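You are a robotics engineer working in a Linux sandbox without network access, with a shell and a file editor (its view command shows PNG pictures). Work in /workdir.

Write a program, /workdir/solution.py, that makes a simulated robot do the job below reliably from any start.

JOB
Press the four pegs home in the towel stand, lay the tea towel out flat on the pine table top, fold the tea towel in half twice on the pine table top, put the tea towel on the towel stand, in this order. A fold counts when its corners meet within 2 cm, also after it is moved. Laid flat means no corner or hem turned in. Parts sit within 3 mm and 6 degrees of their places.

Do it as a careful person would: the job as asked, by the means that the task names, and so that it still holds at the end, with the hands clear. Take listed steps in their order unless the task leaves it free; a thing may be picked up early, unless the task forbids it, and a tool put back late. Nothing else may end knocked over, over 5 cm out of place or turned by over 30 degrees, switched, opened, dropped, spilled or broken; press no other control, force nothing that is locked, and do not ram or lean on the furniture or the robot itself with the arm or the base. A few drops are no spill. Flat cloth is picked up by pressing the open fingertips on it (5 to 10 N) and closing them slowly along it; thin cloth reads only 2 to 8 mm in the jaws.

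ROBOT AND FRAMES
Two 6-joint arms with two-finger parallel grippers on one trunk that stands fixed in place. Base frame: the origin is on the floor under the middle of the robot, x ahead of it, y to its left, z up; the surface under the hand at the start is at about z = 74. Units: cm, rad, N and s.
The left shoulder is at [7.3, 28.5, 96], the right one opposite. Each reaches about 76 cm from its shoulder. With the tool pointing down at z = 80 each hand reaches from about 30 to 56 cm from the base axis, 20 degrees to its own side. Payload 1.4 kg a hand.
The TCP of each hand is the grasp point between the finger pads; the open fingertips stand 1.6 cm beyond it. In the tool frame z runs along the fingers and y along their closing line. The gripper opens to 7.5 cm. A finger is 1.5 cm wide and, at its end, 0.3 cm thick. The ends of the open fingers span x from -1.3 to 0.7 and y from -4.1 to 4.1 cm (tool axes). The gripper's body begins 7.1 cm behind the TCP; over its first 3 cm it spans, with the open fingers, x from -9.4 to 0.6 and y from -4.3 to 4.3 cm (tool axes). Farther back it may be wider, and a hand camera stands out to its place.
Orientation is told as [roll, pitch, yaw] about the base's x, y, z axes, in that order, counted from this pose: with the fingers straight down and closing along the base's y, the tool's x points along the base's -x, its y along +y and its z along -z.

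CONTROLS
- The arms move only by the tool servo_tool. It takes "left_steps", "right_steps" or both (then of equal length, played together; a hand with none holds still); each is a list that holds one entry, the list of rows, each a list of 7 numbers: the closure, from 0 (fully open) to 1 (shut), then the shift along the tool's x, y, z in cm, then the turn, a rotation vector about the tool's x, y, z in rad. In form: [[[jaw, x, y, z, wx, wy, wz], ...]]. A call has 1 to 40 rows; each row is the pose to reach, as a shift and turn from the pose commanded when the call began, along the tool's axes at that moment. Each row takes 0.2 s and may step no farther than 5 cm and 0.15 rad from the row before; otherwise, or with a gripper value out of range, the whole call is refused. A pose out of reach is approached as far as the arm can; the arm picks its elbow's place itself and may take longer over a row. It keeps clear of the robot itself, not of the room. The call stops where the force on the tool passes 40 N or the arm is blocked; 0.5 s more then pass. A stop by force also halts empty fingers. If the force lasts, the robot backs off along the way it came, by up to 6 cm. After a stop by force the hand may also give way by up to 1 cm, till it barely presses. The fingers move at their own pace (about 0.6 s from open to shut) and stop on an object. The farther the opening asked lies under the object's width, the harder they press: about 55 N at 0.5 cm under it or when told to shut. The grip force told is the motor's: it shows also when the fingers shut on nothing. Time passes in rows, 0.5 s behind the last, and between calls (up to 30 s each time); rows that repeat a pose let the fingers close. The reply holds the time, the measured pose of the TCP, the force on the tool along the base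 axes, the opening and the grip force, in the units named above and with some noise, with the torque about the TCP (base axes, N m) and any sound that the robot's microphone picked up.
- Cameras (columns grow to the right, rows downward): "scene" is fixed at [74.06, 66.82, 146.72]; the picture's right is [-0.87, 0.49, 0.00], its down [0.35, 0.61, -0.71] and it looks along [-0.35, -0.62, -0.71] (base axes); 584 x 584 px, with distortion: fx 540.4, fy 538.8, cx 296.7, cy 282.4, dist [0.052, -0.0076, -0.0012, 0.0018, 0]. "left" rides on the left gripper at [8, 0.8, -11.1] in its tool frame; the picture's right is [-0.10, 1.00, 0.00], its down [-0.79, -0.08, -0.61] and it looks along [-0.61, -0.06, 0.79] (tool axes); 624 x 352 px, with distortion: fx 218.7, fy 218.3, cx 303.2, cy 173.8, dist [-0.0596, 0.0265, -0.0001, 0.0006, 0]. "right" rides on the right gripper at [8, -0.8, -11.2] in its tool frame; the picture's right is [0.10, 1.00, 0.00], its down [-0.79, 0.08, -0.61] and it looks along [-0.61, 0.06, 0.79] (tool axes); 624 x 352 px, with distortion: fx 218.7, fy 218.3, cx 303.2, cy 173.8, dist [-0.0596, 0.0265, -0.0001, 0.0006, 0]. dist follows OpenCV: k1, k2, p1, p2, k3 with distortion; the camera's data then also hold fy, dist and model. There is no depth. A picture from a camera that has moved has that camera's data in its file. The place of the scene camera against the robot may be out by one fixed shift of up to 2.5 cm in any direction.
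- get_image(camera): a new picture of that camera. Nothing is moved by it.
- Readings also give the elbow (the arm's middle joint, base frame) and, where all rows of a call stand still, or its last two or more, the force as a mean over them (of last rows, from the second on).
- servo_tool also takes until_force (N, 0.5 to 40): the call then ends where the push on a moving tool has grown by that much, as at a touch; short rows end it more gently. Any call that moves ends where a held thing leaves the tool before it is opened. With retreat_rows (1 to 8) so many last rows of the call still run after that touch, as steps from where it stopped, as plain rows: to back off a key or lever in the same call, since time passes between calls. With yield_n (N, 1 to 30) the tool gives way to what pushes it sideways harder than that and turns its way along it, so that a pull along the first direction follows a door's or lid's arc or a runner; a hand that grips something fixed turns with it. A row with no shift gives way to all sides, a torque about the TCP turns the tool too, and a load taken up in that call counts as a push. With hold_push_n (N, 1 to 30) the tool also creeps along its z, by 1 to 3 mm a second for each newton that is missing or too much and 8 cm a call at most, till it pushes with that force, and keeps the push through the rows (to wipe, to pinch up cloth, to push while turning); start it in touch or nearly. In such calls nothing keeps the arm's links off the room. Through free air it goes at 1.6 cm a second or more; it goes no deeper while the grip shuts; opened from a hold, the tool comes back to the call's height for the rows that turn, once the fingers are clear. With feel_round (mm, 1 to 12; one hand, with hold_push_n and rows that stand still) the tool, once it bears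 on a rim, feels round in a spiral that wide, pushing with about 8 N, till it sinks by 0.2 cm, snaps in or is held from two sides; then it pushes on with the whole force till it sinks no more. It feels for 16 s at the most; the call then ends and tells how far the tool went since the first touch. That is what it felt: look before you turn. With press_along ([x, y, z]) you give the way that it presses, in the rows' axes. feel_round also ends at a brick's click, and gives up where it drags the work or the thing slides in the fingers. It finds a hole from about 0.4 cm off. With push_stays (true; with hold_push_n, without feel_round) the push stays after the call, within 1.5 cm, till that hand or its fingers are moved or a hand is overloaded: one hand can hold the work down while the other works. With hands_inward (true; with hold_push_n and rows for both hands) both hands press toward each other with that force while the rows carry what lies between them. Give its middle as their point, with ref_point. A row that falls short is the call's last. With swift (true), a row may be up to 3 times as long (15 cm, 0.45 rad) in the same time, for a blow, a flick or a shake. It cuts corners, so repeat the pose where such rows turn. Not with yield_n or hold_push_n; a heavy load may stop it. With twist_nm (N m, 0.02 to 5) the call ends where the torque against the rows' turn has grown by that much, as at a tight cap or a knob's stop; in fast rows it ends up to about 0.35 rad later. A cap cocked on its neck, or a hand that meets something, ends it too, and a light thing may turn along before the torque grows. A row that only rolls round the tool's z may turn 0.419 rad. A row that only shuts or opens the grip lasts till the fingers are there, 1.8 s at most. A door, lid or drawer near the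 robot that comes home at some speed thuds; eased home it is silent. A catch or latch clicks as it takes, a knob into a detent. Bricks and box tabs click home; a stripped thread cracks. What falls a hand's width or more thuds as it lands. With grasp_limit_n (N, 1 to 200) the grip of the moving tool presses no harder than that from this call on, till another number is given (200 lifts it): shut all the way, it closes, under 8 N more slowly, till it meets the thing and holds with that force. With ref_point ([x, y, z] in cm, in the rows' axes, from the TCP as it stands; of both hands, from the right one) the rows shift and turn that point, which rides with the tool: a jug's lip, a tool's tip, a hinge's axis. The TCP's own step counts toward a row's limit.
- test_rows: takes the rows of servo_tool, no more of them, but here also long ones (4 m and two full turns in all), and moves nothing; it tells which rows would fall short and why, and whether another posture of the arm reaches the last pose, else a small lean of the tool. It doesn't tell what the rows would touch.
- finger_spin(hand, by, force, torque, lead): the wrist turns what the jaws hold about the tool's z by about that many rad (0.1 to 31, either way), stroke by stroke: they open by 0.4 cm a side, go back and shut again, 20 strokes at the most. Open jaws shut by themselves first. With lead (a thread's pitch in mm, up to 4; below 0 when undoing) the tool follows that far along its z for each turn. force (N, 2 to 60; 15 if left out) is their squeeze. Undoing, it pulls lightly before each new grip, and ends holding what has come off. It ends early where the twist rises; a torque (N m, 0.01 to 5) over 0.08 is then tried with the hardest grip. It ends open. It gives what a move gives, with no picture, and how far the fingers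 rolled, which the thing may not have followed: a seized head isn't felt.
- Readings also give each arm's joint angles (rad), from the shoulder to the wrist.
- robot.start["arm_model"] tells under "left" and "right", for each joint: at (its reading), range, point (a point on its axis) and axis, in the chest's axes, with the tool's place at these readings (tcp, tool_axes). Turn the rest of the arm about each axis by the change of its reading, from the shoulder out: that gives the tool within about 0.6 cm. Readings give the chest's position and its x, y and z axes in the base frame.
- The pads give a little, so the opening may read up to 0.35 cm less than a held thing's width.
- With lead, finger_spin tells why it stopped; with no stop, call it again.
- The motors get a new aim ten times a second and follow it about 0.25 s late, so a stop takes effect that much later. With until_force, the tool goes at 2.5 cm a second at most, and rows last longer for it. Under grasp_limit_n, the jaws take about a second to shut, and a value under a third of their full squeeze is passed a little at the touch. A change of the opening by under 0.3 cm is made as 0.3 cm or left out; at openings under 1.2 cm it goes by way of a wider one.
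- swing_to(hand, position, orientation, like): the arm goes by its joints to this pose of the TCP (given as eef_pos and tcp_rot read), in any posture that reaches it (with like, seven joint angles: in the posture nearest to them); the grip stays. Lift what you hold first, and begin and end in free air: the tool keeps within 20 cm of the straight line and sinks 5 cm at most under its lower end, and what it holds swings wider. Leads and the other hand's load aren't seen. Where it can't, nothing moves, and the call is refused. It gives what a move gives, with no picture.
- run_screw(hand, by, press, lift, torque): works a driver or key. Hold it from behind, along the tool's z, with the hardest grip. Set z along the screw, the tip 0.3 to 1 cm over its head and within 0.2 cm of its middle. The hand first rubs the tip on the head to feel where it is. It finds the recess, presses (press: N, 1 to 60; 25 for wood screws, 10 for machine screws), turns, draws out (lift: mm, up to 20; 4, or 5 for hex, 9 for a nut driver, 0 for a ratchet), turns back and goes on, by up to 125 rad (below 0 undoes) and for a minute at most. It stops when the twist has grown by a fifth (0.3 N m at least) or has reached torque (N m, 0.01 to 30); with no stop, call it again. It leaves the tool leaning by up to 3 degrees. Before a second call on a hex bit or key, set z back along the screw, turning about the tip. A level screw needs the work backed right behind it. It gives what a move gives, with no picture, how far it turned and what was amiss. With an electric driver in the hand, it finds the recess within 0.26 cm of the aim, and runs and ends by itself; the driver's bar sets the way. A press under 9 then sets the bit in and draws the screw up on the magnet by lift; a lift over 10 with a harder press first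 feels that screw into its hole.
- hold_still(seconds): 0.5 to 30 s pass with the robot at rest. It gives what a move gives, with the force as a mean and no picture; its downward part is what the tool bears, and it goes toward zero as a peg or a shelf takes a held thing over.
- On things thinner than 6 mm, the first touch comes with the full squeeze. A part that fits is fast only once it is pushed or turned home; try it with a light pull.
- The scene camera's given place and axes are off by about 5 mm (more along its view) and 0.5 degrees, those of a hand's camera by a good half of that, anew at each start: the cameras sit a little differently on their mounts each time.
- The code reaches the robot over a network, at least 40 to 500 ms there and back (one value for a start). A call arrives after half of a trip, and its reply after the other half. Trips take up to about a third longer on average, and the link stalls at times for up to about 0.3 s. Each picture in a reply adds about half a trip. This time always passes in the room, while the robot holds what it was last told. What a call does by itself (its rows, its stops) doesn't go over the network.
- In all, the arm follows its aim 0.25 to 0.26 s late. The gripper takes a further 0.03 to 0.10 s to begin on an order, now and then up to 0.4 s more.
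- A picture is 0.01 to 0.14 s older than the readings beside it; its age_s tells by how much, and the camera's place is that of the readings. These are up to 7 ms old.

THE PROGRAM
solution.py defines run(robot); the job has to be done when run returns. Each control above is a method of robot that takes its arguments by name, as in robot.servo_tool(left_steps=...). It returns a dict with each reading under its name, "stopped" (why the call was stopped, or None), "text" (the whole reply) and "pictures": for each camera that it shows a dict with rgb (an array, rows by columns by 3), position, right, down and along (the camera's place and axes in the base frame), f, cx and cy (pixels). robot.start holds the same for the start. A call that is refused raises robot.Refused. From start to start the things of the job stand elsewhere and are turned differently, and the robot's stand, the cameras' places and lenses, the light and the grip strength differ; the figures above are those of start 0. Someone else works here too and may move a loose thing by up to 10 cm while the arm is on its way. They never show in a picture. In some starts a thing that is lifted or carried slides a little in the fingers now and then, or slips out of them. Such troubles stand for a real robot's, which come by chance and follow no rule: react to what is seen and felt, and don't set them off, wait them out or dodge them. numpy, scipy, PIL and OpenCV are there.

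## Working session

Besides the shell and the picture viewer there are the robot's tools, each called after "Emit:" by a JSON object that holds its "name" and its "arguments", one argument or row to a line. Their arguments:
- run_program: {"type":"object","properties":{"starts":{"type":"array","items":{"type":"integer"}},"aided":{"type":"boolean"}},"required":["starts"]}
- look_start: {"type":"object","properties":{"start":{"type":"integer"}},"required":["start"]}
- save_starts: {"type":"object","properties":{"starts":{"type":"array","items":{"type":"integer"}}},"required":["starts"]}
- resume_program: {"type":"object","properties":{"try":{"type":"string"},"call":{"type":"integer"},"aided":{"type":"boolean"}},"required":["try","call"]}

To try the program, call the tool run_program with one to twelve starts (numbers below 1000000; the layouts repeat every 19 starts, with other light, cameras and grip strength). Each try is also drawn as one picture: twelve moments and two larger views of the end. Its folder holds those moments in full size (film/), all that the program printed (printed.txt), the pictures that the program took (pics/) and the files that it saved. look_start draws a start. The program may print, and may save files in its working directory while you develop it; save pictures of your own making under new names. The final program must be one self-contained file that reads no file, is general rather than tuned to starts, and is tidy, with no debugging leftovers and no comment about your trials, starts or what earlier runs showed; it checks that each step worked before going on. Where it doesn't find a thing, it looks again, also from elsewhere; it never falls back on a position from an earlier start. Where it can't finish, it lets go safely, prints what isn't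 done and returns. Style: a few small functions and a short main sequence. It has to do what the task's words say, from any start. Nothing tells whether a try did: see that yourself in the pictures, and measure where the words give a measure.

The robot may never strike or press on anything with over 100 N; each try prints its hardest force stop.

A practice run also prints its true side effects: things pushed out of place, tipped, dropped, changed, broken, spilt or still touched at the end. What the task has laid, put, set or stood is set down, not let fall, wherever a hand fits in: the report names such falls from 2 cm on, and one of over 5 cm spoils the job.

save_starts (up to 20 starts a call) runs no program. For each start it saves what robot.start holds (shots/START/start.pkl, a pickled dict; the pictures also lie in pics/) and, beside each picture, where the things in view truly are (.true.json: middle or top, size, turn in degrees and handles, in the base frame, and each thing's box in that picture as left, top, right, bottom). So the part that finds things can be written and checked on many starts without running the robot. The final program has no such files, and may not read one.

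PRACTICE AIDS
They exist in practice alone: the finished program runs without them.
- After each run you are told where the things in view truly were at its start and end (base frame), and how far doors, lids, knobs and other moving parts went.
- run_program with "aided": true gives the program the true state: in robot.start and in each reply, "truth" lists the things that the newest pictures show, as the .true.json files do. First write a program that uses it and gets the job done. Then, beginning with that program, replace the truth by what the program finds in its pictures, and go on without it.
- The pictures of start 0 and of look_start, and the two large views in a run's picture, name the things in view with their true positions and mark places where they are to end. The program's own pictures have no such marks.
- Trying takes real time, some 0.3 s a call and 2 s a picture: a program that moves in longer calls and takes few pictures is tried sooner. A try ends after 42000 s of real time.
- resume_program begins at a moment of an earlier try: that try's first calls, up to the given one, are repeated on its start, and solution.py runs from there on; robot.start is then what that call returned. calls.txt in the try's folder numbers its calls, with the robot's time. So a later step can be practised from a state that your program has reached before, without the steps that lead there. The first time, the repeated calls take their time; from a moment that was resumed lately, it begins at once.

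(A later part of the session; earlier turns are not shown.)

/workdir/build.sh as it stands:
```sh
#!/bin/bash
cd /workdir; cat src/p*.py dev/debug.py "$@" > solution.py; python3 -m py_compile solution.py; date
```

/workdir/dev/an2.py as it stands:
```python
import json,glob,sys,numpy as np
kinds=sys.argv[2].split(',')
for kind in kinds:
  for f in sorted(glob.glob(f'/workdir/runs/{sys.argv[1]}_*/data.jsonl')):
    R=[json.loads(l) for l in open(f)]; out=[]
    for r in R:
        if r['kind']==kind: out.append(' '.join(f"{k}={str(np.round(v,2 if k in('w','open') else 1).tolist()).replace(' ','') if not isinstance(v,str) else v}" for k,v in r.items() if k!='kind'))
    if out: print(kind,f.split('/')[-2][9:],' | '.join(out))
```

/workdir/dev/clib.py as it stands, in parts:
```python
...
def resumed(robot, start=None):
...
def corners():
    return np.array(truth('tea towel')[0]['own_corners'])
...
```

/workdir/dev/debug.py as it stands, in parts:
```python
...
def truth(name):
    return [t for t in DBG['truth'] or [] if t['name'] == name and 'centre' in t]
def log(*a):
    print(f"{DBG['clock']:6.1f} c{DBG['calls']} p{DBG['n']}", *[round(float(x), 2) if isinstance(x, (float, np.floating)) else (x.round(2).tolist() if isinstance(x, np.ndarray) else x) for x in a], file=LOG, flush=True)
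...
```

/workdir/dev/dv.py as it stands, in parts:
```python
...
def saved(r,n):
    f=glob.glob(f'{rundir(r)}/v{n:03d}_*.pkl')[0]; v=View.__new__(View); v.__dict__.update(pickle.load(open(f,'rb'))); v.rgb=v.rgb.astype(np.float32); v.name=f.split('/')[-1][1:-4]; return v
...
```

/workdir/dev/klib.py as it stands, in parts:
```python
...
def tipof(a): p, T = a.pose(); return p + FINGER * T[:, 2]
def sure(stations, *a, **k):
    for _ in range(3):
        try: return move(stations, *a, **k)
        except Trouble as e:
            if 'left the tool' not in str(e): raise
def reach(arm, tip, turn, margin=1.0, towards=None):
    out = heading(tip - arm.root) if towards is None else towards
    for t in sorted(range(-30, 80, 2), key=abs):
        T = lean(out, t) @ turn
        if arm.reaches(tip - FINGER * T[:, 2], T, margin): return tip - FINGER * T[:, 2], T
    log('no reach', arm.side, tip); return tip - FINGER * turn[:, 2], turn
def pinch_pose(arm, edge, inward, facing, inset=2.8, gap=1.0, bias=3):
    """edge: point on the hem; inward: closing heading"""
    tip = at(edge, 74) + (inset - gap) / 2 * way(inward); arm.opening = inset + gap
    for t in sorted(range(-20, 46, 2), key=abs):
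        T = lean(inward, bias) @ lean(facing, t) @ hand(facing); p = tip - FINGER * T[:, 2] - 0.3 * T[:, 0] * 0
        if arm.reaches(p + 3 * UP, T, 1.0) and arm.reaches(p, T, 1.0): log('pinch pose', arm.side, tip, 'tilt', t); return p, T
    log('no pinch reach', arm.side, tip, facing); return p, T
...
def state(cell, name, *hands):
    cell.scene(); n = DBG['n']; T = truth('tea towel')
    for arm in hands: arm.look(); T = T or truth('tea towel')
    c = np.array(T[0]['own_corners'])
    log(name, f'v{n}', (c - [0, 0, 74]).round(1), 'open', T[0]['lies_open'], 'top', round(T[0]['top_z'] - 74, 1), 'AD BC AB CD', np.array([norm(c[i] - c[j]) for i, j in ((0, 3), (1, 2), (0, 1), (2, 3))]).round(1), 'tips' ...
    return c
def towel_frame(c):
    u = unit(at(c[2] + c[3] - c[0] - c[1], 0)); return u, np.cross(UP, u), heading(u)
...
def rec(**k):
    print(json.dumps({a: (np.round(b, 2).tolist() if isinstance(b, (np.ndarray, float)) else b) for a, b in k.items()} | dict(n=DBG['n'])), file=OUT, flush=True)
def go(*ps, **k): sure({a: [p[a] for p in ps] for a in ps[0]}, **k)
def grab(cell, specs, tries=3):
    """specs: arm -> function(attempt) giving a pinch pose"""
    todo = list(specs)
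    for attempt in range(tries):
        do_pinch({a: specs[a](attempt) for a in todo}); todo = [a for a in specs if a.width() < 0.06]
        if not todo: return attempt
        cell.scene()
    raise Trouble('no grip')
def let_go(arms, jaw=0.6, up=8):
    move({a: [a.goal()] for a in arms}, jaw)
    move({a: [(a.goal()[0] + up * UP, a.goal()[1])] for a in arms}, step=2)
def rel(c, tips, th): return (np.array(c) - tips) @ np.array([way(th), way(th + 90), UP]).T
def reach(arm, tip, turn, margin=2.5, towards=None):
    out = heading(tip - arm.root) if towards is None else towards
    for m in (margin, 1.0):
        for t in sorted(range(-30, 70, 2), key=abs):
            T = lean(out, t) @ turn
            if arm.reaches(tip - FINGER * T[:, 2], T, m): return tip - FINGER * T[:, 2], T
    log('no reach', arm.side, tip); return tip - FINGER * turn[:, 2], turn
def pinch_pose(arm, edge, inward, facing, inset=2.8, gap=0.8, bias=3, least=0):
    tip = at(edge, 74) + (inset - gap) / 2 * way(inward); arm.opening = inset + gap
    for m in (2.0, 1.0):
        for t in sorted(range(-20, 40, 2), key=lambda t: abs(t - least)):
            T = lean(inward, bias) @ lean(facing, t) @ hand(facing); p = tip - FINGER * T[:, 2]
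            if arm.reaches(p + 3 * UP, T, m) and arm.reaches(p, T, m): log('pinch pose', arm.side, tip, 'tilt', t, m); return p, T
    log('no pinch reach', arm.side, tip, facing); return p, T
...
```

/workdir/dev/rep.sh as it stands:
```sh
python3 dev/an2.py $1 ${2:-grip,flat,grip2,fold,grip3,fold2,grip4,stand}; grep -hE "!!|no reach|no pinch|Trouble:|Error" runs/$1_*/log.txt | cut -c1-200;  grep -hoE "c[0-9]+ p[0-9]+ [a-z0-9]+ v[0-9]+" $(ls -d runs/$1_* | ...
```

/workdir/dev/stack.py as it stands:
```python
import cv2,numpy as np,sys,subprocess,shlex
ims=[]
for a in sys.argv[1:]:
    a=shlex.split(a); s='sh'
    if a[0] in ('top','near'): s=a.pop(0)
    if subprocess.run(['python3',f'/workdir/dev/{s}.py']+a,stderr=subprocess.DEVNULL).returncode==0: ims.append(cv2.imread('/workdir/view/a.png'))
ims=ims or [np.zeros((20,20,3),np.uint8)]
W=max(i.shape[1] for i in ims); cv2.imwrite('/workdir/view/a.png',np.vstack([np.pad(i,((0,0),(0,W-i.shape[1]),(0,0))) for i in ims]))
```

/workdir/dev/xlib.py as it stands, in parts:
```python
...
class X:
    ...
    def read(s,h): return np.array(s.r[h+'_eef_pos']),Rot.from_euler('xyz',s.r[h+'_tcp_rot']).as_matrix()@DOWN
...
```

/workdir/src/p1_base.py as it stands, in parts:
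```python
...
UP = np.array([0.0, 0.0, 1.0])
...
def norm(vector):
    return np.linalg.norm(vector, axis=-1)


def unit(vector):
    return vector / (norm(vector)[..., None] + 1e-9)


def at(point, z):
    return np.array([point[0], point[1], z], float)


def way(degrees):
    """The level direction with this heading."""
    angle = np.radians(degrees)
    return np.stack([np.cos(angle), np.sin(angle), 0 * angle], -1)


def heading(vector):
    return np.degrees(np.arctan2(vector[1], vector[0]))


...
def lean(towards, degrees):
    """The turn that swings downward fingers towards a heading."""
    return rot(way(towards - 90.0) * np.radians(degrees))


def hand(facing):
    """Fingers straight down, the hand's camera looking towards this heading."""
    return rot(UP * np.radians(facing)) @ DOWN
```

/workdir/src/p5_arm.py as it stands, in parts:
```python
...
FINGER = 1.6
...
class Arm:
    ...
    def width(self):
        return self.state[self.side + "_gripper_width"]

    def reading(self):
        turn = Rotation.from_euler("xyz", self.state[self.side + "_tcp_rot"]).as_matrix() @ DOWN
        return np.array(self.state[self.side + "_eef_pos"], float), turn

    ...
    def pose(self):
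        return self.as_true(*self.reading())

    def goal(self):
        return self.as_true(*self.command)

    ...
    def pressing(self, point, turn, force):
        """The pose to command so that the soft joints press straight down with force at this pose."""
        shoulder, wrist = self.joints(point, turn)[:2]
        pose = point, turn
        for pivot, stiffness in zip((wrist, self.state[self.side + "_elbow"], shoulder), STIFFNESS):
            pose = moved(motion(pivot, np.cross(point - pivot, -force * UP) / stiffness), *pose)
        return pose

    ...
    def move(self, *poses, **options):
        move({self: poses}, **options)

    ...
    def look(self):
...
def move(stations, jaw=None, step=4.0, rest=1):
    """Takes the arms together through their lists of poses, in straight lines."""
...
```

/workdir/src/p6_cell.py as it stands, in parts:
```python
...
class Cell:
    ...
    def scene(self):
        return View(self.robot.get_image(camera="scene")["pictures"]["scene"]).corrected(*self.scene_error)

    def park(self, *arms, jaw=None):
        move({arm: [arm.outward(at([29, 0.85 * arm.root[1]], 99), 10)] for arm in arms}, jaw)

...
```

View /workdir/view/a.png

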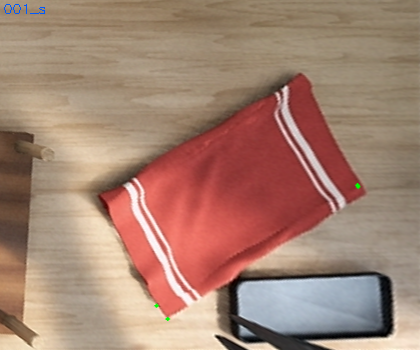

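```bash
cd /workdir && cat > dev/flib.py <<'EOF'
def outline():
    return np.array(truth('tea towel')[0]['corners'])
def vertex(near):
    o = outline(); return o[norm(o - at(near, 74)).argmin()]
def grip_end(cell, a0=50, li=3.2):
    L, R = cell.left, cell.right
    cell.scene(); c = corners(); v = unit(at(c[3] - c[2], 0)); t0 = heading(-v); u = way(t0 + 90)
    end = c[3] + 19.6 * u
    move({L: [(at(L.goal()[0], 88), L.goal()[1]), reach(L, at(end, 88), hand(t0 + a0))], R: [(at(R.goal()[0], 90), R.goal()[1]), reach(R, np.array([40, -24, 90.]), hand(t0 + 135))]})
    def pairpoint():
        c = corners(); w = way(t0 + 45); p = (c[0] + c[3]) / 2; return p + w * (min(c[0] @ w, c[3] @ w) - p @ w), abs((c[0] - c[3]) @ w)
    n = grab(cell, {L: lambda k: pinch_pose(L, vertex(end), t0 + a0 - 90, t0 + a0, li + 0.3 * k, 1.0), R: lambda k: pinch_pose(R, pairpoint()[0], t0 + 45, t0 + 135, 2.7 + pairpoint()[1] + 0.3 * k, least=10)})
    c = state(cell, 'gripped'); rec(kind='grip3', n_try=n, w=[L.width(), R.width()], rel=rel(c[[0, 3]], tipof(R), t0))
    return t0
def fold_classic(cell, t0, a0=50, a1=95, f=2.8, span=None, show=True):
    L, R = cell.left, cell.right
    G0 = tipof(R); span = span or (tipof(L) - tipof(R)) @ way(t0 + 90) + 0.3; log('span', span)
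    def pair(G, t, h, k, f=0, lag=0):
        G = at(G, 74 + h)
        return {L: reach(L, G + span * way(t + 90), lean(t, f) @ lean(t - 90, 15) @ hand(t + a0 + (a1 - a0) * k), towards=t), R: reach(R, G, lean(t, f) @ lean(t + 135, 10 * (1 - k)) @ hand(t + 135 - 90 * k))}
    go(pair(G0 + 4 * way(t0), t0, 12, 0.1), pair((44, -7), -48, 21, 0.3), pair((50, -3), -35, 24, 0.5), step=2)
    if show: state(cell, 'side'); log(outline())
    go(pair((44, -8), -24, 22, 0.5), pair((40, -9), -22, 18, 0.5), step=2)
    c = state(cell, 'back'); log(outline())
    S = (c[1] + c[2]) / 2; K = vertex(S + 20 * way(65)); t = heading(K - S) - 90; e = 0.707 * f; G = S + e * way(t + 90); log('S', S, 'K', K, 't', t)
    go(pair(G - 14 * way(t), t, 13, 0.6), pair(G - (e + 6) * way(t), t, 7, 0.8, 5), step=1.5)
    c = state(cell, 'near', L, R); S = (c[1] + c[2]) / 2; G = S + e * way(t + 90)
    go(pair(G - (e + 2) * way(t), t, 3, 1), pair(G - e * way(t), t, 2, 1), step=1.5); tip = tipof(R)
    state(cell, 'there', R)
    let_go([L, R]); c = state(cell, 'folded2', L, R)
    rec(kind='fold2', rel=rel(c[[0, 3]], tip, t), miss=rel(c, c.mean(0), t), worst=norm(c[:, None] - c).max(), t=t, S=c.mean(0))
    cell.park(L, R); state(cell, 'parked'); log(outline())
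    return t
EOF
cat > dev/k9.py <<'EOF'
def experiment(robot):
    cell = resumed(robot, 0)
    t0 = grip_end(cell); fold_classic(cell, t0)
EOF
./build.sh dev/clib.py dev/klib.py dev/flib.py dev/k9.py
```

```text
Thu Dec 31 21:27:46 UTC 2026
```

Emit:
{"name": "resume_program", "arguments": {
  "try": "032_start0",
  "call": 212,
  "aided": true
}}

```text
start 0: the program ran to its end; ended at 348 s after 26 calls; force stops 0; side effects: none; picture: runs/037_start0/film.png
truly, at the start (base frame, cm): towel stand middle [47.8, 27.0, 74.8], turned -93.0 degrees; pine peg middle [35.9, -19.9, 77.4], turned -88.0 degrees; pine peg middle [36.2, -25.0, 77.4], turned -88.0 degrees; pine peg middle [36.4, -30.2, 77.4], turned -88.0 degrees; pine peg middle [36.6, -35.4, 77.4], turned -88.0 degrees; tea towel middle [58.4, -30.1, 75.2], its own corners [[44.1, -16.2, 74.1], [46.0, -40.5, 74.1], [71.2, -42.8, 74.1], [70.9, -19.5, 74.1]], 48% lying open; pine table top top [69.5, 40.0, 74.0], turned -90.0 degrees; towel stand top [47.8, 27.0, 75.7], turned -93.0 degrees; peg tray middle [36.3, -27.6, 74.6], turned -88.0 degrees
truly, at the end (base frame, cm): towel stand middle [47.9, 27.0, 74.8], turned -94.0 degrees; pine peg middle [59.3, 14.1, 77.5], turned -38.0 degrees; pine peg middle [34.9, 15.6, 77.5], turned -42.0 degrees; pine peg middle [60.8, 38.5, 77.5], turned 0.0 degrees; pine peg middle [36.4, 40.0, 77.5], turned 28.0 degrees; tea towel middle [50.0, -3.0, 74.6], its own corners [[58.9, -13.0, 74.1], [52.6, -12.5, 74.5], [53.2, -12.6, 74.1], [55.8, -13.3, 75.2]], 31% lying open; pine table top top [69.5, 40.0, 74.0], turned -90.0 degrees; towel stand top [47.9, 27.0, 75.7], turned -94.0 degrees; peg tray middle [36.3, -27.7, 74.6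], turned -88.0 degrees
real s 88
```

```bash
cd /workdir && cut -c8-260 runs/037_start0/log.txt; cat runs/037_start0/data.jsonl; python3 dev/stack.py "037 2-5,8,10,13 200 table" "top 037 4,13 300 30,80,-44,16" "037 6,7,9,11,12 200 table"
```

```text
c3 p1 pinch pose left [52.1, 1.0, 74.0] tilt 20 2.0
c3 p1 pinch pose right [36.38, -7.27, 74.0] tilt 10 2.0
c6 p1   !! servo_tool None stopped in row 3 (left hand): the held thing left the tool; the commanded pose is now the measured one
c7 p1 pinched [1.01, 1.16] [0.2, 0.24] land [-0.3, 0.1, 0.4] [-0.2, -0.4, 0.2]
c8 p2 gripped v2 [[38.6, -5.8, 6.9], [51.1, -32.8, 0.7], [51.7, -33.5, 0.1], [38.7, -6.6, 4.9]] open 0.48 top 7.2 AD BC AB CD [2.2, 1.1, 30.4, 30.3] tips [52.6, -0.8, 6.8] [38.7, -6.4, 5.2] [0.2, 0.24]
c8 p2 span 14.89
c10 p3 side v3 [[49.6, -2.6, 29.2], [52.8, -6.1, 0.5], [53.2, -6.4, 0.1], [49.8, -2.7, 27.1]] open 0.16 top 29.4 AD BC AB CD [2.1, 0.6, 29.1, 27.5] tips [58.3, 8.9, 27.5] [49.8, -2.7, 27.3] [0.2, 0.24]
c10 p3 [[52.1, -7.5, 74.1], [68.6, 3.0, 74.2], [60.1, 10.0, 101.5], [47.7, -4.9, 88.7]]
c12 p4 back v4 [[41.2, -7.7, 22.4], [53.2, -12.6, 0.7], [53.7, -12.6, 0.1], [40.8, -8.6, 20.5]] open 0.23 top 23.1 AD BC AB CD [2.1, 0.8, 25.3, 24.5] tips [45.9, 4.2, 21.9] [40.8, -8.6, 20.7] [0.2, 0.24]
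c12 p4 [[53.6, -14.2, 74.1], [58.2, 4.8, 74.1], [47.3, 6.5, 78.0], [39.7, -12.1, 92.3]]
c12 p4 S [53.45, -12.6, 74.4] K [58.2, 4.8, 74.1] t -15.27
c16 p7 near v5 [[48.2, -6.9, 12.1], [52.7, -12.5, 0.7], [53.2, -12.6, 0.1], [47.7, -7.6, 10.2]] open 0.27 top 12.5 AD BC AB CD [2.1, 0.8, 13.5, 12.5] tips [50.9, 4.2, 11.2] [47.8, -7.7, 10.5] [0.2, 0.24]
c19 p9 there v8 [[54.1, -9.0, 7.7], [52.7, -12.5, 0.7], [53.2, -12.6, 0.1], [53.5, -9.4, 5.7]] open 0.25 top 8.3 AD BC AB CD [2.1, 0.8, 8.0, 6.5] tips [56.7, 2.3, 6.9] [53.5, -9.3, 6.0] [0.2, 0.24]
c24 p12 folded2 v10 [[58.9, -13.0, 0.1], [52.6, -12.5, 0.5], [53.2, -12.6, 0.1], [55.8, -13.3, 1.2]] open 0.31 top 3.1 AD BC AB CD [3.3, 0.7, 6.3, 2.9] tips [56.1, 2.8, 13.8] [52.9, -9.5, 13.4] [3.0, 3.04]
c26 p13 parked v13 [[58.9, -13.0, 0.1], [52.6, -12.5, 0.5], [53.2, -12.6, 0.1], [55.8, -13.3, 1.2]] open 0.31 top 3.1 AD BC AB CD [3.3, 0.7, 6.3, 2.9] tips [29.5, 25.0, 24.4] [29.6, -25.1, 24.7] [3.0, 3.04]
c26 p13 [[58.9, -13.0, 74.1], [61.1, 3.9, 75.2], [44.8, 8.0, 75.4], [38.7, -11.9, 74.1]]
{"kind": "grip3", "n_try": 0, "w": [0.2, 0.24], "rel": [[-0.55, 0.27, 1.72], [0.16, -0.1, -0.28]], "n": 2}
{"kind": "fold2", "rel": [[6.19, -2.19, -5.92], [3.28, -3.3, -4.82]], "miss": [[3.68, 0.85, -0.38], [-2.53, -0.33, 0.03], [-1.92, -0.27, -0.38], [0.77, -0.26, 0.73]], "worst": 6.33, "t": -15.27, "S": [55.12, -12.85, 74.47], "n": 12}
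```

View /workdir/view/a.png

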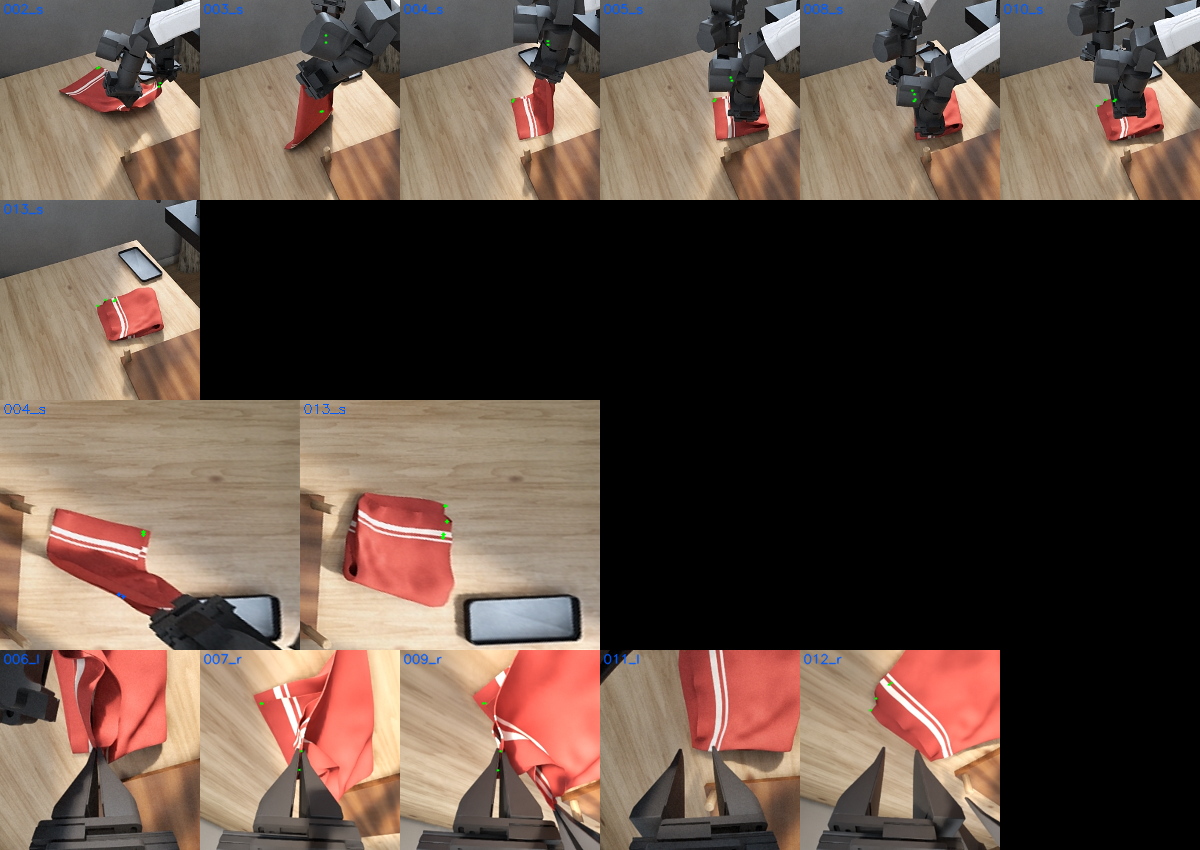

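```bash
cd /workdir && cat >> dev/flib.py <<'EOF'
def do_pinch(poses, force=8, looks=False, lift=3):
    arms = list(poses); robot = arms[0].robot
    for a in arms: a.jaw = 1 - a.opening / 7.5
    move({a: [(p + 5 * UP, T), (p + 2.5 * UP, T)] for a, (p, T) in poses.items()})
    move({a: [(p + 0.5 * UP, T), a.pressing(p - 0.3 * UP, T, force)] for a, (p, T) in poses.items()}, step=1.5)
    land = [(a.pose()[0] - poses[a][0]).round(1) for a in arms]
    r = robot.servo_tool(**{a.side + '_steps': [[[j, 0, 0, 0, 0, 0, 0] for j in [*np.linspace(a.jaw, 1, 5)[1:], 1]]] for a in arms})
    for a in arms: a.state, a.jaw = r, 1.0
    if r['stopped']:
        for a in arms: a.command = a.reading()
        sure({a: [a.pressing(p - 0.3 * UP, T, force)] for a, (p, T) in poses.items()}, step=1.5, rest=2)
    w = [a.width() for a in arms]
    sure({a: [(p + lift * UP, T)] for a, (p, T) in poses.items()}, step=2)
    log('pinched', w, [a.width() for a in arms], 'land', *land)
def spread(c): return norm(c[:, None] - c).max()
def drag_on(cell, t, inset=4.0, h=7, show=True):
    L = cell.left; cell.scene(); c = corners(); o = outline(); S = c.mean(0)
    K, K2 = vertex(S + 20 * way(t + 90)), vertex(S + 20 * way(t + 90) - 17 * way(t)); t = heading(K - K2); p = (K + K2) / 2
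    L.move(reach(L, at(p, 86), hand(t)))
    n = grab(cell, {L: lambda k: pinch_pose(L, p, t - 90, t, inset + 0.3 * k, 1.2)})
    c0 = c; c = state(cell, 'gripped', L); rec(kind='grip4', n_try=n, w=L.width(), before=spread(c0), after=spread(c))
    T = truth('towel stand')[0]; yaw = (T['yaw'] + 45) % 90 - 45; C = at(T['centre'], 74)
    def one(d, h, t=yaw): return {L: reach(L, C + d * way(yaw + 90) + h * UP, lean(yaw + 90, 20) @ hand(t))}
    go(one(-16, h, (t + yaw) / 2), one(-9, h), step=1.5)
    if show: state(cell, 'gate')
    go(one(0, h), step=1.5)
    if show: state(cell, 'half')
    go(one(5, 6), one(8.5, 3.3), step=1.5)
    if show: state(cell, 'there')
    let_go([L], 0.55); cell.park(L); c = state(cell, 'stand')
    rec(kind='stand', before=rel(c0, c0.mean(0), t), miss=rel(c, c.mean(0), yaw), worst=spread(c), centre=np.array(truth('tea towel')[0]['centre']) - C)
EOF
cat > dev/k9.py <<'EOF'
def experiment(robot):
    cell = resumed(robot, 0)
    t0 = grip_end(cell); t = fold_classic(cell, t0, show=False); drag_on(cell, t)
EOF
./build.sh dev/clib.py dev/klib.py dev/flib.py dev/k9.py
```

```text
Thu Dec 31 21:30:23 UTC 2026
```

Emit:
{"name": "resume_program", "arguments": {
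  "try": "032_start0",
  "call": 212,
  "aided": true
}}

```text
start 0: the program ran to its end; ended at 381 s after 44 calls; force stops 0; side effects: none; picture: runs/038_start0/film.png
truly, at the start (base frame, cm): towel stand middle [47.8, 27.0, 74.8], turned -93.0 degrees; pine peg middle [35.9, -19.9, 77.4], turned -88.0 degrees; pine peg middle [36.2, -25.0, 77.4], turned -88.0 degrees; pine peg middle [36.4, -30.2, 77.4], turned -88.0 degrees; pine peg middle [36.6, -35.4, 77.4], turned -88.0 degrees; tea towel middle [58.4, -30.1, 75.2], its own corners [[44.1, -16.2, 74.1], [46.0, -40.5, 74.1], [71.2, -42.8, 74.1], [70.9, -19.5, 74.1]], 48% lying open; pine table top top [69.5, 40.0, 74.0], turned -90.0 degrees; towel stand top [47.8, 27.0, 75.7], turned -93.0 degrees; peg tray middle [36.3, -27.6, 74.6], turned -88.0 degrees
truly, at the end (base frame, cm): towel stand middle [48.1, 26.8, 74.8], turned -93.0 degrees; pine peg middle [59.9, 13.9, 77.6], turned -38.0 degrees; pine peg middle [35.3, 15.3, 77.5], turned -42.0 degrees; pine peg middle [61.0, 38.4, 77.5], turned 0.0 degrees; pine peg middle [36.5, 39.7, 77.5], turned 28.0 degrees; tea towel middle [46.6, 28.7, 76.4], its own corners [[53.9, 19.7, 75.8], [49.8, 18.0, 76.1], [48.8, 14.5, 75.8], [50.9, 19.4, 77.1]], 29% lying open; pine table top top [69.5, 40.0, 74.0], turned -90.0 degrees; towel stand top [48.1, 26.8, 75.7], turned -93.0 degrees; peg tray middle [36.3, -27.7, 74.6], turned -88.0 degrees
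real s 181
```

```bash
cd /workdir && cut -c8-230 runs/038_start0/log.txt; cat runs/038_start0/data.jsonl; python3 dev/stack.py "038 12,14,16-19 200 full" "top 038 12,19 300 30,80,-20,45" "038 8,10,11,15 200 table"
```

```text
c3 p1 pinch pose left [52.1, 1.0, 74.0] tilt 20 2.0
c3 p1 pinch pose right [36.38, -7.27, 74.0] tilt 10 2.0
c6 p1   !! servo_tool None stopped in row 2 (right hand): the held thing left the tool; the commanded pose is now the measured one
c8 p1 pinched [0.42, 0.22] [0.34, 0.22] land [-0.4, 0.1, 0.4] [-0.1, -0.3, 0.2]
c9 p2 gripped v2 [[36.9, -6.2, 3.7], [52.4, -33.7, 0.6], [52.5, -34.0, 0.1], [36.7, -7.5, 2.2]] open 0.51 top 3.7 AD BC AB CD [2.0, 0.6, 31.7, 30.9] tips [50.6, 0.9, 1.6] [36.7, -7.2, 2.5] [0.34, 0.22]
c9 p2 span 16.35
c12 p3 back v3 [[40.8, -7.9, 18.7], [55.5, -15.5, 0.7], [55.9, -15.9, 0.1], [40.2, -9.1, 17.3]] open 0.31 top 19.0 AD BC AB CD [1.9, 0.8, 24.5, 24.3] tips [45.9, 6.1, 17.9] [40.2, -9.0, 17.6] [0.25, 0.2]
c12 p3 [[55.6, -17.5, 74.2], [62.5, 1.0, 74.1], [45.3, 7.2, 91.4], [39.4, -11.3, 92.5]]
c12 p3 S [55.7, -15.7, 74.4] K [62.5, 1.0, 74.1] t -22.16
c16 p6 near v4 [[49.5, -9.8, 7.7], [55.4, -15.5, 0.7], [55.8, -15.9, 0.1], [48.6, -10.6, 6.4]] open 0.28 top 8.1 AD BC AB CD [1.8, 0.8, 10.8, 10.9] tips [54.8, 4.5, 7.0] [48.7, -10.7, 6.7] [0.25, 0.2]
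c19 p8 there v7 [[55.2, -12.4, 3.1], [54.5, -15.6, 0.6], [54.8, -16.1, 0.1], [54.2, -12.8, 1.6]] open 0.26 top 5.0 AD BC AB CD [1.8, 0.8, 4.1, 3.7] tips [59.9, 2.5, 3.8] [54.2, -12.8, 1.8] [0.27, 0.2]
c24 p11 folded2 v9 [[58.5, -14.8, 0.1], [54.5, -15.6, 0.6], [54.8, -16.1, 0.1], [55.4, -14.7, 1.5]] open 0.28 top 2.9 AD BC AB CD [3.4, 0.8, 4.1, 2.1] tips [60.5, 2.3, 8.9] [54.1, -13.0, 8.9] [2.95, 3.0]
c26 p12 parked v12 [[58.5, -14.8, 0.1], [54.5, -15.6, 0.6], [54.8, -16.1, 0.1], [55.4, -14.7, 1.5]] open 0.28 top 2.9 AD BC AB CD [3.4, 0.8, 4.1, 2.1] tips [29.3, 25.1, 23.5] [29.5, -25.6, 23.2] [2.95, 3.0]
c26 p12 [[54.2, -17.6, 74.2], [65.2, -1.1, 74.1], [51.4, 7.1, 75.0], [40.9, -9.8, 75.7]]
c28 p13 pinch pose left [57.58, 1.8, 74.0] tilt 30 2.0
c32 p13 pinched [0.83] [0.76] land [-0.2, 0.4, 0.5]
c34 p15 gripped v14 [[58.5, -13.9, 0.1], [54.2, -14.4, 0.6], [54.6, -14.9, 0.1], [55.4, -13.2, 1.5]] open 0.25 top 5.8 AD BC AB CD [3.5, 0.8, 4.4, 2.3] tips [57.2, 2.1, 2.1] [29.5, -25.6, 23.2] [0.76, 3.0]
c36 p16 gate v16 [[53.0, 4.4, 0.1], [49.1, 2.6, 0.5], [49.5, 2.2, 0.1], [49.8, 4.1, 1.4]] open 0.21 top 11.7 AD BC AB CD [3.5, 0.7, 4.3, 2.3] tips [47.3, 17.9, 6.7] [29.5, -25.6, 23.2] [0.73, 3.0]
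c38 p17 half v17 [[54.5, 13.6, 1.8], [50.6, 11.3, 2.2], [51.0, 11.4, 0.1], [51.5, 12.9, 3.1]] open 0.22 top 11.9 AD BC AB CD [3.3, 2.1, 4.5, 3.4] tips [47.6, 26.9, 6.7] [29.5, -25.6, 23.2] [0.73, 3.0]
c40 p18 there v18 [[53.9, 19.7, 1.8], [49.8, 18.1, 2.2], [48.8, 14.5, 1.8], [50.9, 19.4, 3.1]] open 0.25 top 8.9 AD BC AB CD [3.3, 3.8, 4.4, 5.5] tips [48.4, 35.4, 3.8] [29.5, -25.6, 23.2] [0.73, 3.0]
c44 p19 stand v19 [[53.9, 19.7, 1.8], [49.8, 18.0, 2.1], [48.8, 14.5, 1.8], [50.9, 19.4, 3.1]] open 0.29 top 5.6 AD BC AB CD [3.3, 3.7, 4.4, 5.5] tips [29.3, 25.6, 23.5] [29.5, -25.6, 23.2] [3.33, 3.0]
{"kind": "grip3", "n_try": 0, "w": [0.34, 0.22], "rel": [[-0.67, 0.74, 1.18], [0.28, -0.17, -0.32]], "n": 2}
{"kind": "fold2", "rel": [[4.74, -0.26, -1.72], [1.83, -1.34, -0.32]], "miss": [[2.31, 1.48, -0.47], [-1.09, -0.77, 0.03], [-0.62, -1.12, -0.47], [-0.6, 0.4, 0.93]], "worst": 4.11, "t": -22.16, "S": [55.8, -15.3, 74.57], "n": 11}
{"kind": "grip4", "n_try": 0, "w": 0.76, "before": 4.11, "after": 4.36, "n": 15}
{"kind": "stand", "before": [[2.07, 1.81, -0.47], [-0.96, -0.92, 0.03], [-0.45, -1.2, -0.47], [-0.65, 0.31, 0.93]], "miss": [[2.95, 1.96, -0.4], [-1.05, 0.04, -0.1], [-1.87, -3.5, -0.4], [-0.03, 1.5, 0.9]], "worst": 7.28, "centre": [-1.5, 1.9, 2.4], "n": 19}
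```

View /workdir/view/a.png

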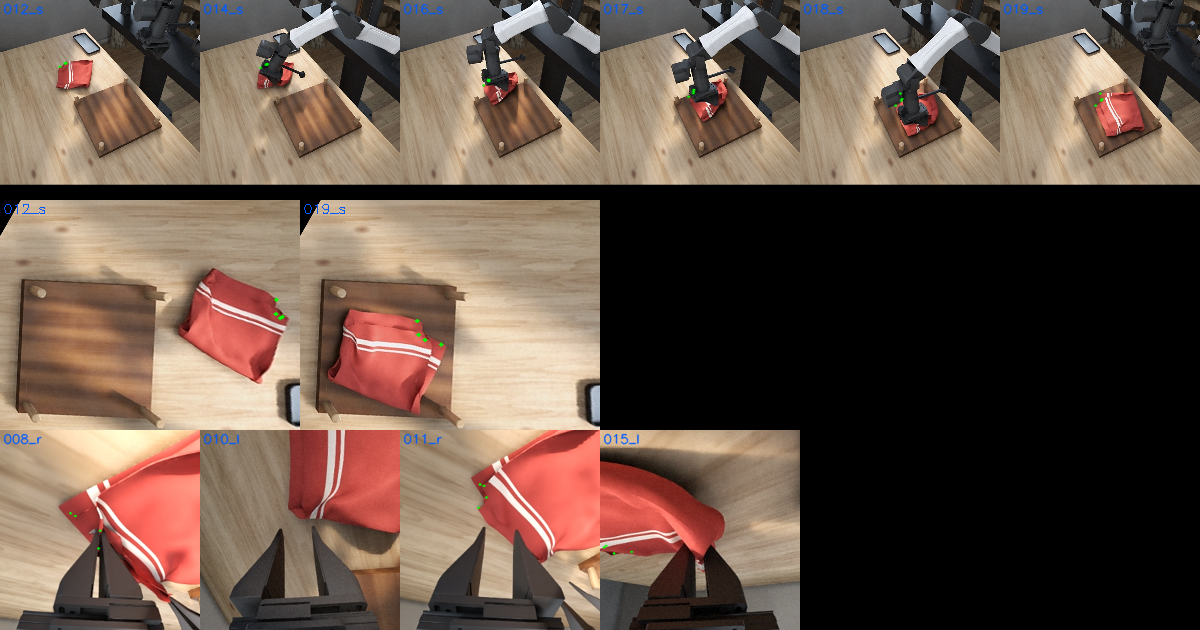

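```bash
cd /workdir
cat > dev/tuck.py <<'EOF'
exec(open('/workdir/dev/dv.py').read())
import re
for d in sorted(glob.glob('/workdir/runs/'+sys.argv[1]+'_*')):
    for l in open(d+'/log.txt'):
        m=re.search(r' (%s) v(\d+)'%sys.argv[2],l)
        if m:
            v=saved(d.split('/')[-1],int(m.group(2))); T=[t for t in v.truth if t['name']=='tea towel']
            if not T: continue
            c=np.array(T[0]['own_corners']); o=np.array(T[0]['corners'])
            print(d[-10:],m.group(1),'CD',norm(c[2]-c[3]).round(1),'outline-own',[(o[norm(o-c[i]).argmin()]-c[i]).round(1).tolist() for i in (2,3)], 'z',c[2:,2]-74)
EOF
python3 dev/tuck.py 031 'back|folded'; python3 dev/tuck.py 029 'back|folded'; python3 dev/tuck.py 032 'back|folded'; python3 dev/an2.py 031 fold
```

```text
031_start1 back CD 32.8 outline-own [[0.0, 0.0, 0.0], [-0.7, 1.0, -1.2]] z [0.1 1.5]
31_start15 back CD 33.8 outline-own [[0.0, 0.0, 0.0], [0.0, 0.0, 0.0]] z [0.1 0.1]
31_start15 folded CD 33.8 outline-own [[-2.9, -1.3, 0.2], [-2.6, -3.7, 0.6]] z [0.1 0.1]
031_start3 back CD 33.8 outline-own [[0.0, 0.0, 0.0], [0.0, 0.0, 0.0]] z [0.1 0.1]
031_start3 folded CD 33.7 outline-own [[-2.4, -1.3, 0.4], [0.0, 0.0, 0.0]] z [0.1 0.1]
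031_start5 back CD 33.9 outline-own [[0.0, 0.0, 0.0], [0.0, 0.0, 0.0]] z [0.1 0.1]
031_start5 folded CD 33.9 outline-own [[-1.9, -0.8, 0.7], [-2.3, -2.8, 1.4]] z [0.1 0.1]
031_start6 back CD 33.9 outline-own [[0.0, 0.0, 0.0], [0.0, 0.0, 0.0]] z [0.1 0.1]
031_start6 folded CD 33.9 outline-own [[-0.1, -0.4, 1.0], [-2.1, -2.7, 0.8]] z [0.1 0.1]
031_start7 back CD 34.0 outline-own [[0.0, 0.0, 0.0], [0.0, 0.0, 0.0]] z [0.1 0.1]
031_start7 folded CD 33.9 outline-own [[-3.3, -0.6, 0.0], [-1.9, -2.7, 0.8]] z [0.1 0.1]
029_start0 back CD 33.9 outline-own [[0.0, 0.0, 0.0], [0.0, 0.0, 0.0]] z [0.1 0.1]
029_start0 folded CD 33.9 outline-own [[0.0, 0.0, 0.0], [-0.5, -1.9, 0.9]] z [0.1 0.1]
032_start0 back CD 33.2 outline-own [[-1.1, -0.9, 0.7], [0.0, 0.0, 0.0]] z [0.1 0.1]
032_start0 folded CD 33.1 outline-own [[-1.3, -1.0, 0.1], [0.0, 0.0, 0.0]] z [0.1 0.1]
fold 15 fl=[15.0,-15.0] rel=[[-5.6,0.1,-1.1],[-4.5,-1.5,-1.7]] miss=[[-4.1,-1.8,0.6],[-3.2,0.4,0.2]] low=33.8 n=27
fold 3 fl=[0.0,0.0] rel=[[-2.4,1.6,-1.3],[-4.0,-2.2,-1.4]] miss=[[-0.8,-0.9,0.8],[-2.7,0.2,0.4]] low=33.7 n=27
fold 5 fl=[15.0,15.0] rel=[[-4.8,1.2,-0.6],[-3.4,-1.6,-1.3]] miss=[[-3.4,-1.2,1.4],[-2.0,0.3,0.7]] low=33.9 n=27
fold 6 fl=[0.0,0.0] rel=[[-4.5,0.9,-1.0],[-2.2,-1.4,-1.7]] miss=[[-3.2,-1.2,0.8],[-0.9,0.8,0.0]] low=33.9 n=27
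fold 7 fl=[15.0,15.0] rel=[[-4.4,1.0,-1.4],[-4.5,-1.2,-1.6]] miss=[[-3.0,-1.4,0.8],[-3.2,1.1,0.0]] low=33.9 n=27
```

```bash
cd /workdir && grep -n "pair" dev/k3.py | cut -c1-330; grep -hE " (back|folded|apex|near) v" runs/031_start{5,6}/log.txt | cut -c1-260
```

```text
31:    def pair(o, t, d, h, f=0, k=0, fl=(0, 0)):
35:    go(pair(o0, th, 4, 20, 20), pair(N, t1, 0, 42, 55), step=2.5, rest=5)
36:    go(pair(N, t1, -2, 40, 55), pair(N, t1, 2, 37, 55), pair(N, t1, 8, 33, 55), pair(N, t1, 16, 25, 50), pair(N, t1, 23, 18, 45), pair(N, t1, 16, 18, 35), pair(N, t1, 8, 13, 20), step=2)
38:    go(pair(M, t2, 4, 7, 10, 0.6, fl), pair(M, t2, 1.2, 3, 0, 1, fl), pair(M, t2, 1.2, 1.5, 0, 1, fl), step=1.5); tips = np.array([tipof(L), tipof(R)])
 123.6 c57 p24 back v22 [[45.4, -2.6, 12.7], [59.1, -29.2, 14.3], [55.7, -37.4, 0.1], [37.9, -8.6, 0.1]] open 0.5 top 14.3 AD BC AB CD [15.8, 16.7, 30.0, 33.9] tips [45.6, -2.7, 12.5] [59.7, -29.1, 12.8] [0.19, 0.17]
 130.7 c63 p27 folded v25 [[35.6, -11.3, 1.5], [53.8, -38.2, 0.8], [55.7, -37.4, 0.1], [37.9, -8.5, 0.1]] open 0.53 top 2.0 AD BC AB CD [3.9, 2.2, 32.5, 33.9] tips [40.1, -9.3, 9.1] [57.0, -35.4, 9.7] [2.98, 2.96]
 128.7 c57 p24 back v22 [[45.6, -2.8, 13.8], [59.6, -29.3, 13.4], [55.9, -37.5, 0.1], [38.6, -8.3, 0.1]] open 0.48 top 14.6 AD BC AB CD [16.3, 16.1, 30.0, 33.9] tips [46.0, -3.0, 13.1] [59.8, -29.0, 12.8] [0.15, 0.19]
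 137.0 c63 p27 folded v25 [[36.6, -11.0, 0.9], [54.7, -37.3, 0.1], [55.9, -37.5, 0.1], [38.7, -8.3, 0.1]] open 0.53 top 2.0 AD BC AB CD [3.5, 1.2, 31.9, 33.9] tips [40.6, -9.1, 9.0] [56.4, -35.0, 9.6] [2.96, 2.99]
```

```bash
cd /workdir && cat >> dev/flib.py <<'EOF'
def tucks(): c = corners(); return np.array([norm(vertex(p) - p) for p in c[2:]])
def fold_one(cell, fl=15, f=2.7, M0=(46.5, -21.), t1=30, slope=1.1):
    L, R = cell.left, cell.right
    cell.scene(); c = corners(); u, v, th = towel_frame(c); li = ri = 2.6
    n = grab(cell, {L: lambda k: pinch_pose(L, corners()[0], th - 45, th - 135, li + 0.3 * k), R: lambda k: pinch_pose(R, corners()[1], th + 45, th - 45, ri + 0.3 * k)})
    c = state(cell, 'gripped'); rec(kind='grip2', n_try=n, w=[L.width(), R.width()], rel=rel(c[:2], [tipof(L), tipof(R)], th))
    half = 17 - 0.707 * li + 0.2
    def pair(o, t, d, h, f=0, k=0):
        o = at(o, 74)
        return {L: reach(L, o + d * way(t) + half * way(t + 90) + h * UP, lean(t, f) @ lean(t - 45, fl * k) @ hand(t - 90 - 45 * k)), R: reach(R, o + d * way(t) - half * way(t + 90) + h * UP, lean(t, f) @ lean(t + 45, fl * k) @ hand(t - 90 + 45 * k))}
    o0 = (c[0] + c[1]) / 2
    go(pair(o0, th, 4, 20, 20), pair(M0, t1, -6, 42, 55), step=2.5, rest=3)
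    c = state(cell, 'hang'); hang = rel(c[[3, 2]], at(M0, 74) - 6 * way(t1), t1)
    go(*[pair(M0, t1, *p) for p in [(-6, 40.5, 55), (5, 36.5, 55), (12.5, 30.5, 55), (19, 24, 50), (24, 18, 45), (13.5, 13, 25, 0.3)]], step=2)
    c = state(cell, 'back', L, R); t2 = heading(c[3] - c[2]) - 90; M = (c[2] + c[3]) / 2; e = 0.707 * f; c0 = c; tk = tucks()
    go(pair(M, t2, e + 6, 0.5 + 6 * slope, 10, 0.8), pair(M, t2, e + 2.5, 0.5 + 2.5 * slope, 0, 1), step=1.5)
    c = state(cell, 'near', L, R); t2 = heading(c[3] - c[2]) - 90; M = (c[2] + c[3]) / 2; c1 = c
    go(pair(M, t2, e, 1.6, 0, 1), step=1); tips = np.array([tipof(L), tipof(R)])
    let_go([L, R]); c = state(cell, 'folded', L, R)
    rec(kind='fold', hang=hang, M=rel(M, at(M0, 74), t1)[:2], t=t2, tuck=tk, drag=rel(c[[3, 2]], c0[[3, 2]], t2)[:, 0], rel=rel(c[:2], tips, t2), miss=rel(c[:2], c[[3, 2]], t2))
def fold_classic(cell, t0, a0=50, a1=95, f=2.7, fl=15, slope=0.9, show=False):
    L, R = cell.left, cell.right
    G0 = tipof(R); span = (tipof(L) - tipof(R)) @ way(t0 + 90) + 0.3
    def pair(G, t, h, k, f=0, lag=0):
        G = at(G, 74 + h)
        return {L: reach(L, G + span * way(t + 90) - lag * way(t), lean(t, f) @ lean(t - 90, 15) @ hand(t + a0 + (a1 - a0) * k), towards=t), R: reach(R, G, lean(t, f) @ lean(t + 135, 10 + (fl - 10) * k) @ hand(t + 135 - 90 * k))}
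    go(pair(G0 + 4 * way(t0), t0, 12, 0.1), pair((44, -7), -48, 21, 0.3), pair((49, -3), -35, 24, 0.5), pair((43, -7.5), -24, 22, 0.5), pair((39, -8.5), -22, 17, 0.5), step=2)
    c = state(cell, 'back'); c0 = c
    S = (c[1] + c[2]) / 2; K = vertex(S + 20 * way(65)); t = heading(K - S) - 90; e = 0.707 * f; G = S + e * way(t + 90)
    go(pair(G - (e + 10.5) * way(t), t, 0.7 + 10.5 * slope, 0.7), pair(G - (e + 6) * way(t), t, 0.7 + 6 * slope, 0.9), pair(G - (e + 2.5) * way(t), t, 0.9 + 2.5 * slope, 1, 0, 0.5), step=1.5)
    c = state(cell, 'near', L, R); S = (c[1] + c[2]) / 2; G = S + e * way(t + 90)
    go(pair(G - e * way(t), t, 2, 1, 0, 0.5), step=1); tip = tipof(R)
    let_go([L, R]); c = state(cell, 'folded2', L, R)
    rec(kind='fold2', t=t, S=S[:2], span=span, drag=rel(c[1:3], c0[1:3], t)[:, :2], rel=rel(c[[0, 3]], tip, t), miss=rel(c, c[1:3].mean(0), t), worst=spread(c))
    cell.park(L, R); state(cell, 'parked'); log(outline())
    return t
def rub(arm, poses, force=5):
    p, T = poses[0]
    arm.move((at(p, 86), T), (p + 4.5 * UP, T), jaw=0.0)
    arm.move((p + 1.2 * UP, T), arm.pressing(p + 0.2 * UP, T, force), step=1.2)
    arm.move(*[arm.pressing(p + 0.2 * UP, T, force) for p, T in poses[1:]], step=1.0)
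    p, T = poses[-1]; arm.move((p + 6 * UP, T), step=2)
def spin(cell, to=80, Q=(47, -4.5)):
    R = cell.right; c0 = corners(); P = outline().mean(0); P[2] = 74; Q = at(Q, 74); turn = to - heading(c0.mean(0) - P); out = heading(Q - R.root)
    if norm((P - R.root)[:2]) > 48.3:
        f = heading(P - R.root); rub(R, [reach(R, P, hand(f), 1.5), reach(R, Q, hand(f), 1.0)])
        c = state(cell, 'slid'); P = at(outline().mean(0), 74); log(outline())
        P = Q
    rub(R, [(P + (Q - P) * s + FINGER * UP, hand(out + (s - 0.5) * turn)) for s in np.linspace(0, 1, 5)])
    cell.park(R); c = state(cell, 'spun'); log(outline()); P = at(outline().mean(0), 74)
    rec(kind='spin', turn=turn, got=heading(c.mean(0) - P), P=P[:2], before=spread(c0), after=spread(c))
def drag_corner(cell, inset=2.9, h=8, fl=25, show=True):
    L = cell.left; cell.scene(); c = corners(); P = at(outline().mean(0), 74); t = heading(c.mean(0) - P); w = way(t)
    p = c.mean(0); extra = (c @ w).max() - (c @ w).min(); p = p + w * ((c @ w).max() - p @ w)
    L.move(reach(L, at(p, 86), hand(t - 90)))
    n = grab(cell, {L: lambda k: pinch_pose(L, p, t + 180, t - 90, inset + 0.6 * extra + 0.3 * k, 0.8)})
    c0 = c; c = state(cell, 'gripped', L); rec(kind='grip4', n_try=n, w=L.width(), extra=extra, rel=rel(c, tipof(L), t))
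    T = truth('towel stand')[0]; yaw = (T['yaw'] + 45) % 90 - 45; C = at(T['centre'], 74)
    def one(d, h, f=10, a=yaw + 90): return {L: reach(L, C + d * way(yaw + 90) + h * UP, lean(a + 180, f) @ hand(a - 90))}
    go(one(-14, h, 10, (t + yaw + 90) / 2), one(-4, h + 2), step=1.5)
    if show: state(cell, 'gate')
    go(one(4, h + 1), step=1.5)
    if show: state(cell, 'half')
    go(one(8, 6, fl), one(10.5, 3.5, fl), step=1.5); tip = tipof(L)
    if show: state(cell, 'there')
    let_go([L], 0.55); L.look(); cell.park(L); c = state(cell, 'stand')
    rec(kind='stand', before=rel(c0, c0.mean(0), t), miss=rel(c, c.mean(0), yaw + 90), flop=rel(c.mean(0), tip, yaw + 90), worst=spread(c), centre=np.array(truth('tea towel')[0]['centre']) - C)
EOF
cat > dev/k9.py <<'EOF'
def experiment(robot):
    cell = resumed(robot, 0)
    fold_one(cell); t0 = grip_end(cell); t = fold_classic(cell, t0); spin(cell); drag_corner(cell)
EOF
./build.sh dev/clib.py dev/klib.py dev/flib.py dev/k9.py
```

```text
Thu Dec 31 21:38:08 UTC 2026
```

Emit:
{"name": "resume_program", "arguments": {
  "try": "032_start0",
  "call": 197,
  "aided": true
}}

```text
start 0: the program ran to its end; ended at 415 s after 74 calls; force stops 0; side effects: none; picture: runs/039_start0/film.png
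truly, at the start (base frame, cm): towel stand middle [47.8, 27.0, 74.8], turned -93.0 degrees; pine peg middle [35.9, -19.9, 77.4], turned -88.0 degrees; pine peg middle [36.2, -25.0, 77.4], turned -88.0 degrees; pine peg middle [36.4, -30.2, 77.4], turned -88.0 degrees; pine peg middle [36.6, -35.4, 77.4], turned -88.0 degrees; tea towel middle [58.4, -30.1, 75.2], its own corners [[44.1, -16.2, 74.1], [46.0, -40.5, 74.1], [71.2, -42.8, 74.1], [70.9, -19.5, 74.1]], 48% lying open; pine table top top [69.5, 40.0, 74.0], turned -90.0 degrees; towel stand top [47.8, 27.0, 75.7], turned -93.0 degrees; peg tray middle [36.3, -27.6, 74.6], turned -88.0 degrees
truly, at the end (base frame, cm): towel stand middle [47.9, 27.0, 74.8], turned -94.0 degrees; pine peg middle [59.3, 14.1, 77.5], turned -38.0 degrees; pine peg middle [34.9, 15.6, 77.5], turned -42.0 degrees; pine peg middle [60.8, 38.5, 77.5], turned 0.0 degrees; pine peg middle [36.4, 40.0, 77.5], turned 28.0 degrees; tea towel middle [46.4, 22.7, 76.6], its own corners [[49.3, 41.2, 76.7], [51.8, 12.3, 74.1], [53.1, 10.2, 74.1], [48.1, 39.2, 78.3]], 33% lying open; pine table top top [69.5, 40.0, 74.0], turned -90.0 degrees; towel stand top [47.9, 27.0, 75.7], turned -94.0 degrees; peg tray middle [36.3, -27.7, 74.6], turned -88.0 degrees
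real s 301
```

```bash
cd /workdir && bash dev/rep.sh 039 grip2,fold,grip3,fold2,spin,grip4,stand
```

```text
grip2 0 n_try=0 w=[0.17,0.18] rel=[[-0.3,0.3,-0.0],[0.4,-0.4,1.1]] n=2
fold 0 hang=[[1.3,15.9,4.0],[1.8,-17.8,4.0]] M=[-0.6,-0.6] t=29.4 tuck=[0.0,0.0] drag=[0.0,-0.1] rel=[[-1.7,1.3,-0.8],[-1.4,-1.1,-1.7]] miss=[[0.2,-0.8,1.6],[0.6,0.4,0.3]] n=12
grip3 0 n_try=0 w=[0.27,0.24] rel=[[-0.1,0.1,2.2],[-0.8,-1.0,-1.2]] n=14
fold2 0 t=-31.4 S=[52.2,-17.5] span=15.6 drag=[[0.2,-0.2],[0.2,-0.2]] rel=[[4.5,-2.6,-2.2],[1.8,1.0,0.4]] miss=[[2.9,-0.3,-0.1],[-0.5,0.1,0.1],[0.5,-0.1,-0.1],[0.2,3.3,2.5]] worst=5.2 n=21
spin 0 turn=160.9 got=76.2 P=[45.8,-5.6] before=5.2 after=5.2 n=24
grip4 0 n_try=0 w=0.27 extra=4.5 rel=[[0.2,1.0,-0.2],[1.5,-1.1,-1.7],[2.6,-0.4,-2.9],[0.3,2.0,1.7]] n=27
stand 0 before=[[2.3,1.0,-0.7],[-0.4,-1.3,-0.5],[0.3,-0.8,-0.7],[-2.2,1.2,1.9]] miss=[[15.4,2.4,0.9],[-13.3,-2.2,-1.7],[-15.3,-3.6,-1.7],[13.3,3.4,2.5]] flop=[-11.3,-2.6,-2.1] worst=31.3 centre=[-1.5,-4.3,2.6] n=32
c7 gripped v2;c9 hang v3;c13 back v4;c17 near v7;c23 folded v10;c30 gripped v14;c32 back v15;c36 near v16;c42 folded2 v19;c44 parked v22;c49 slid v23;c55 spun v24;c63 gripped v26;c65 gate v28;c67 half v29;c69 there v30;c74 stand v32;
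```

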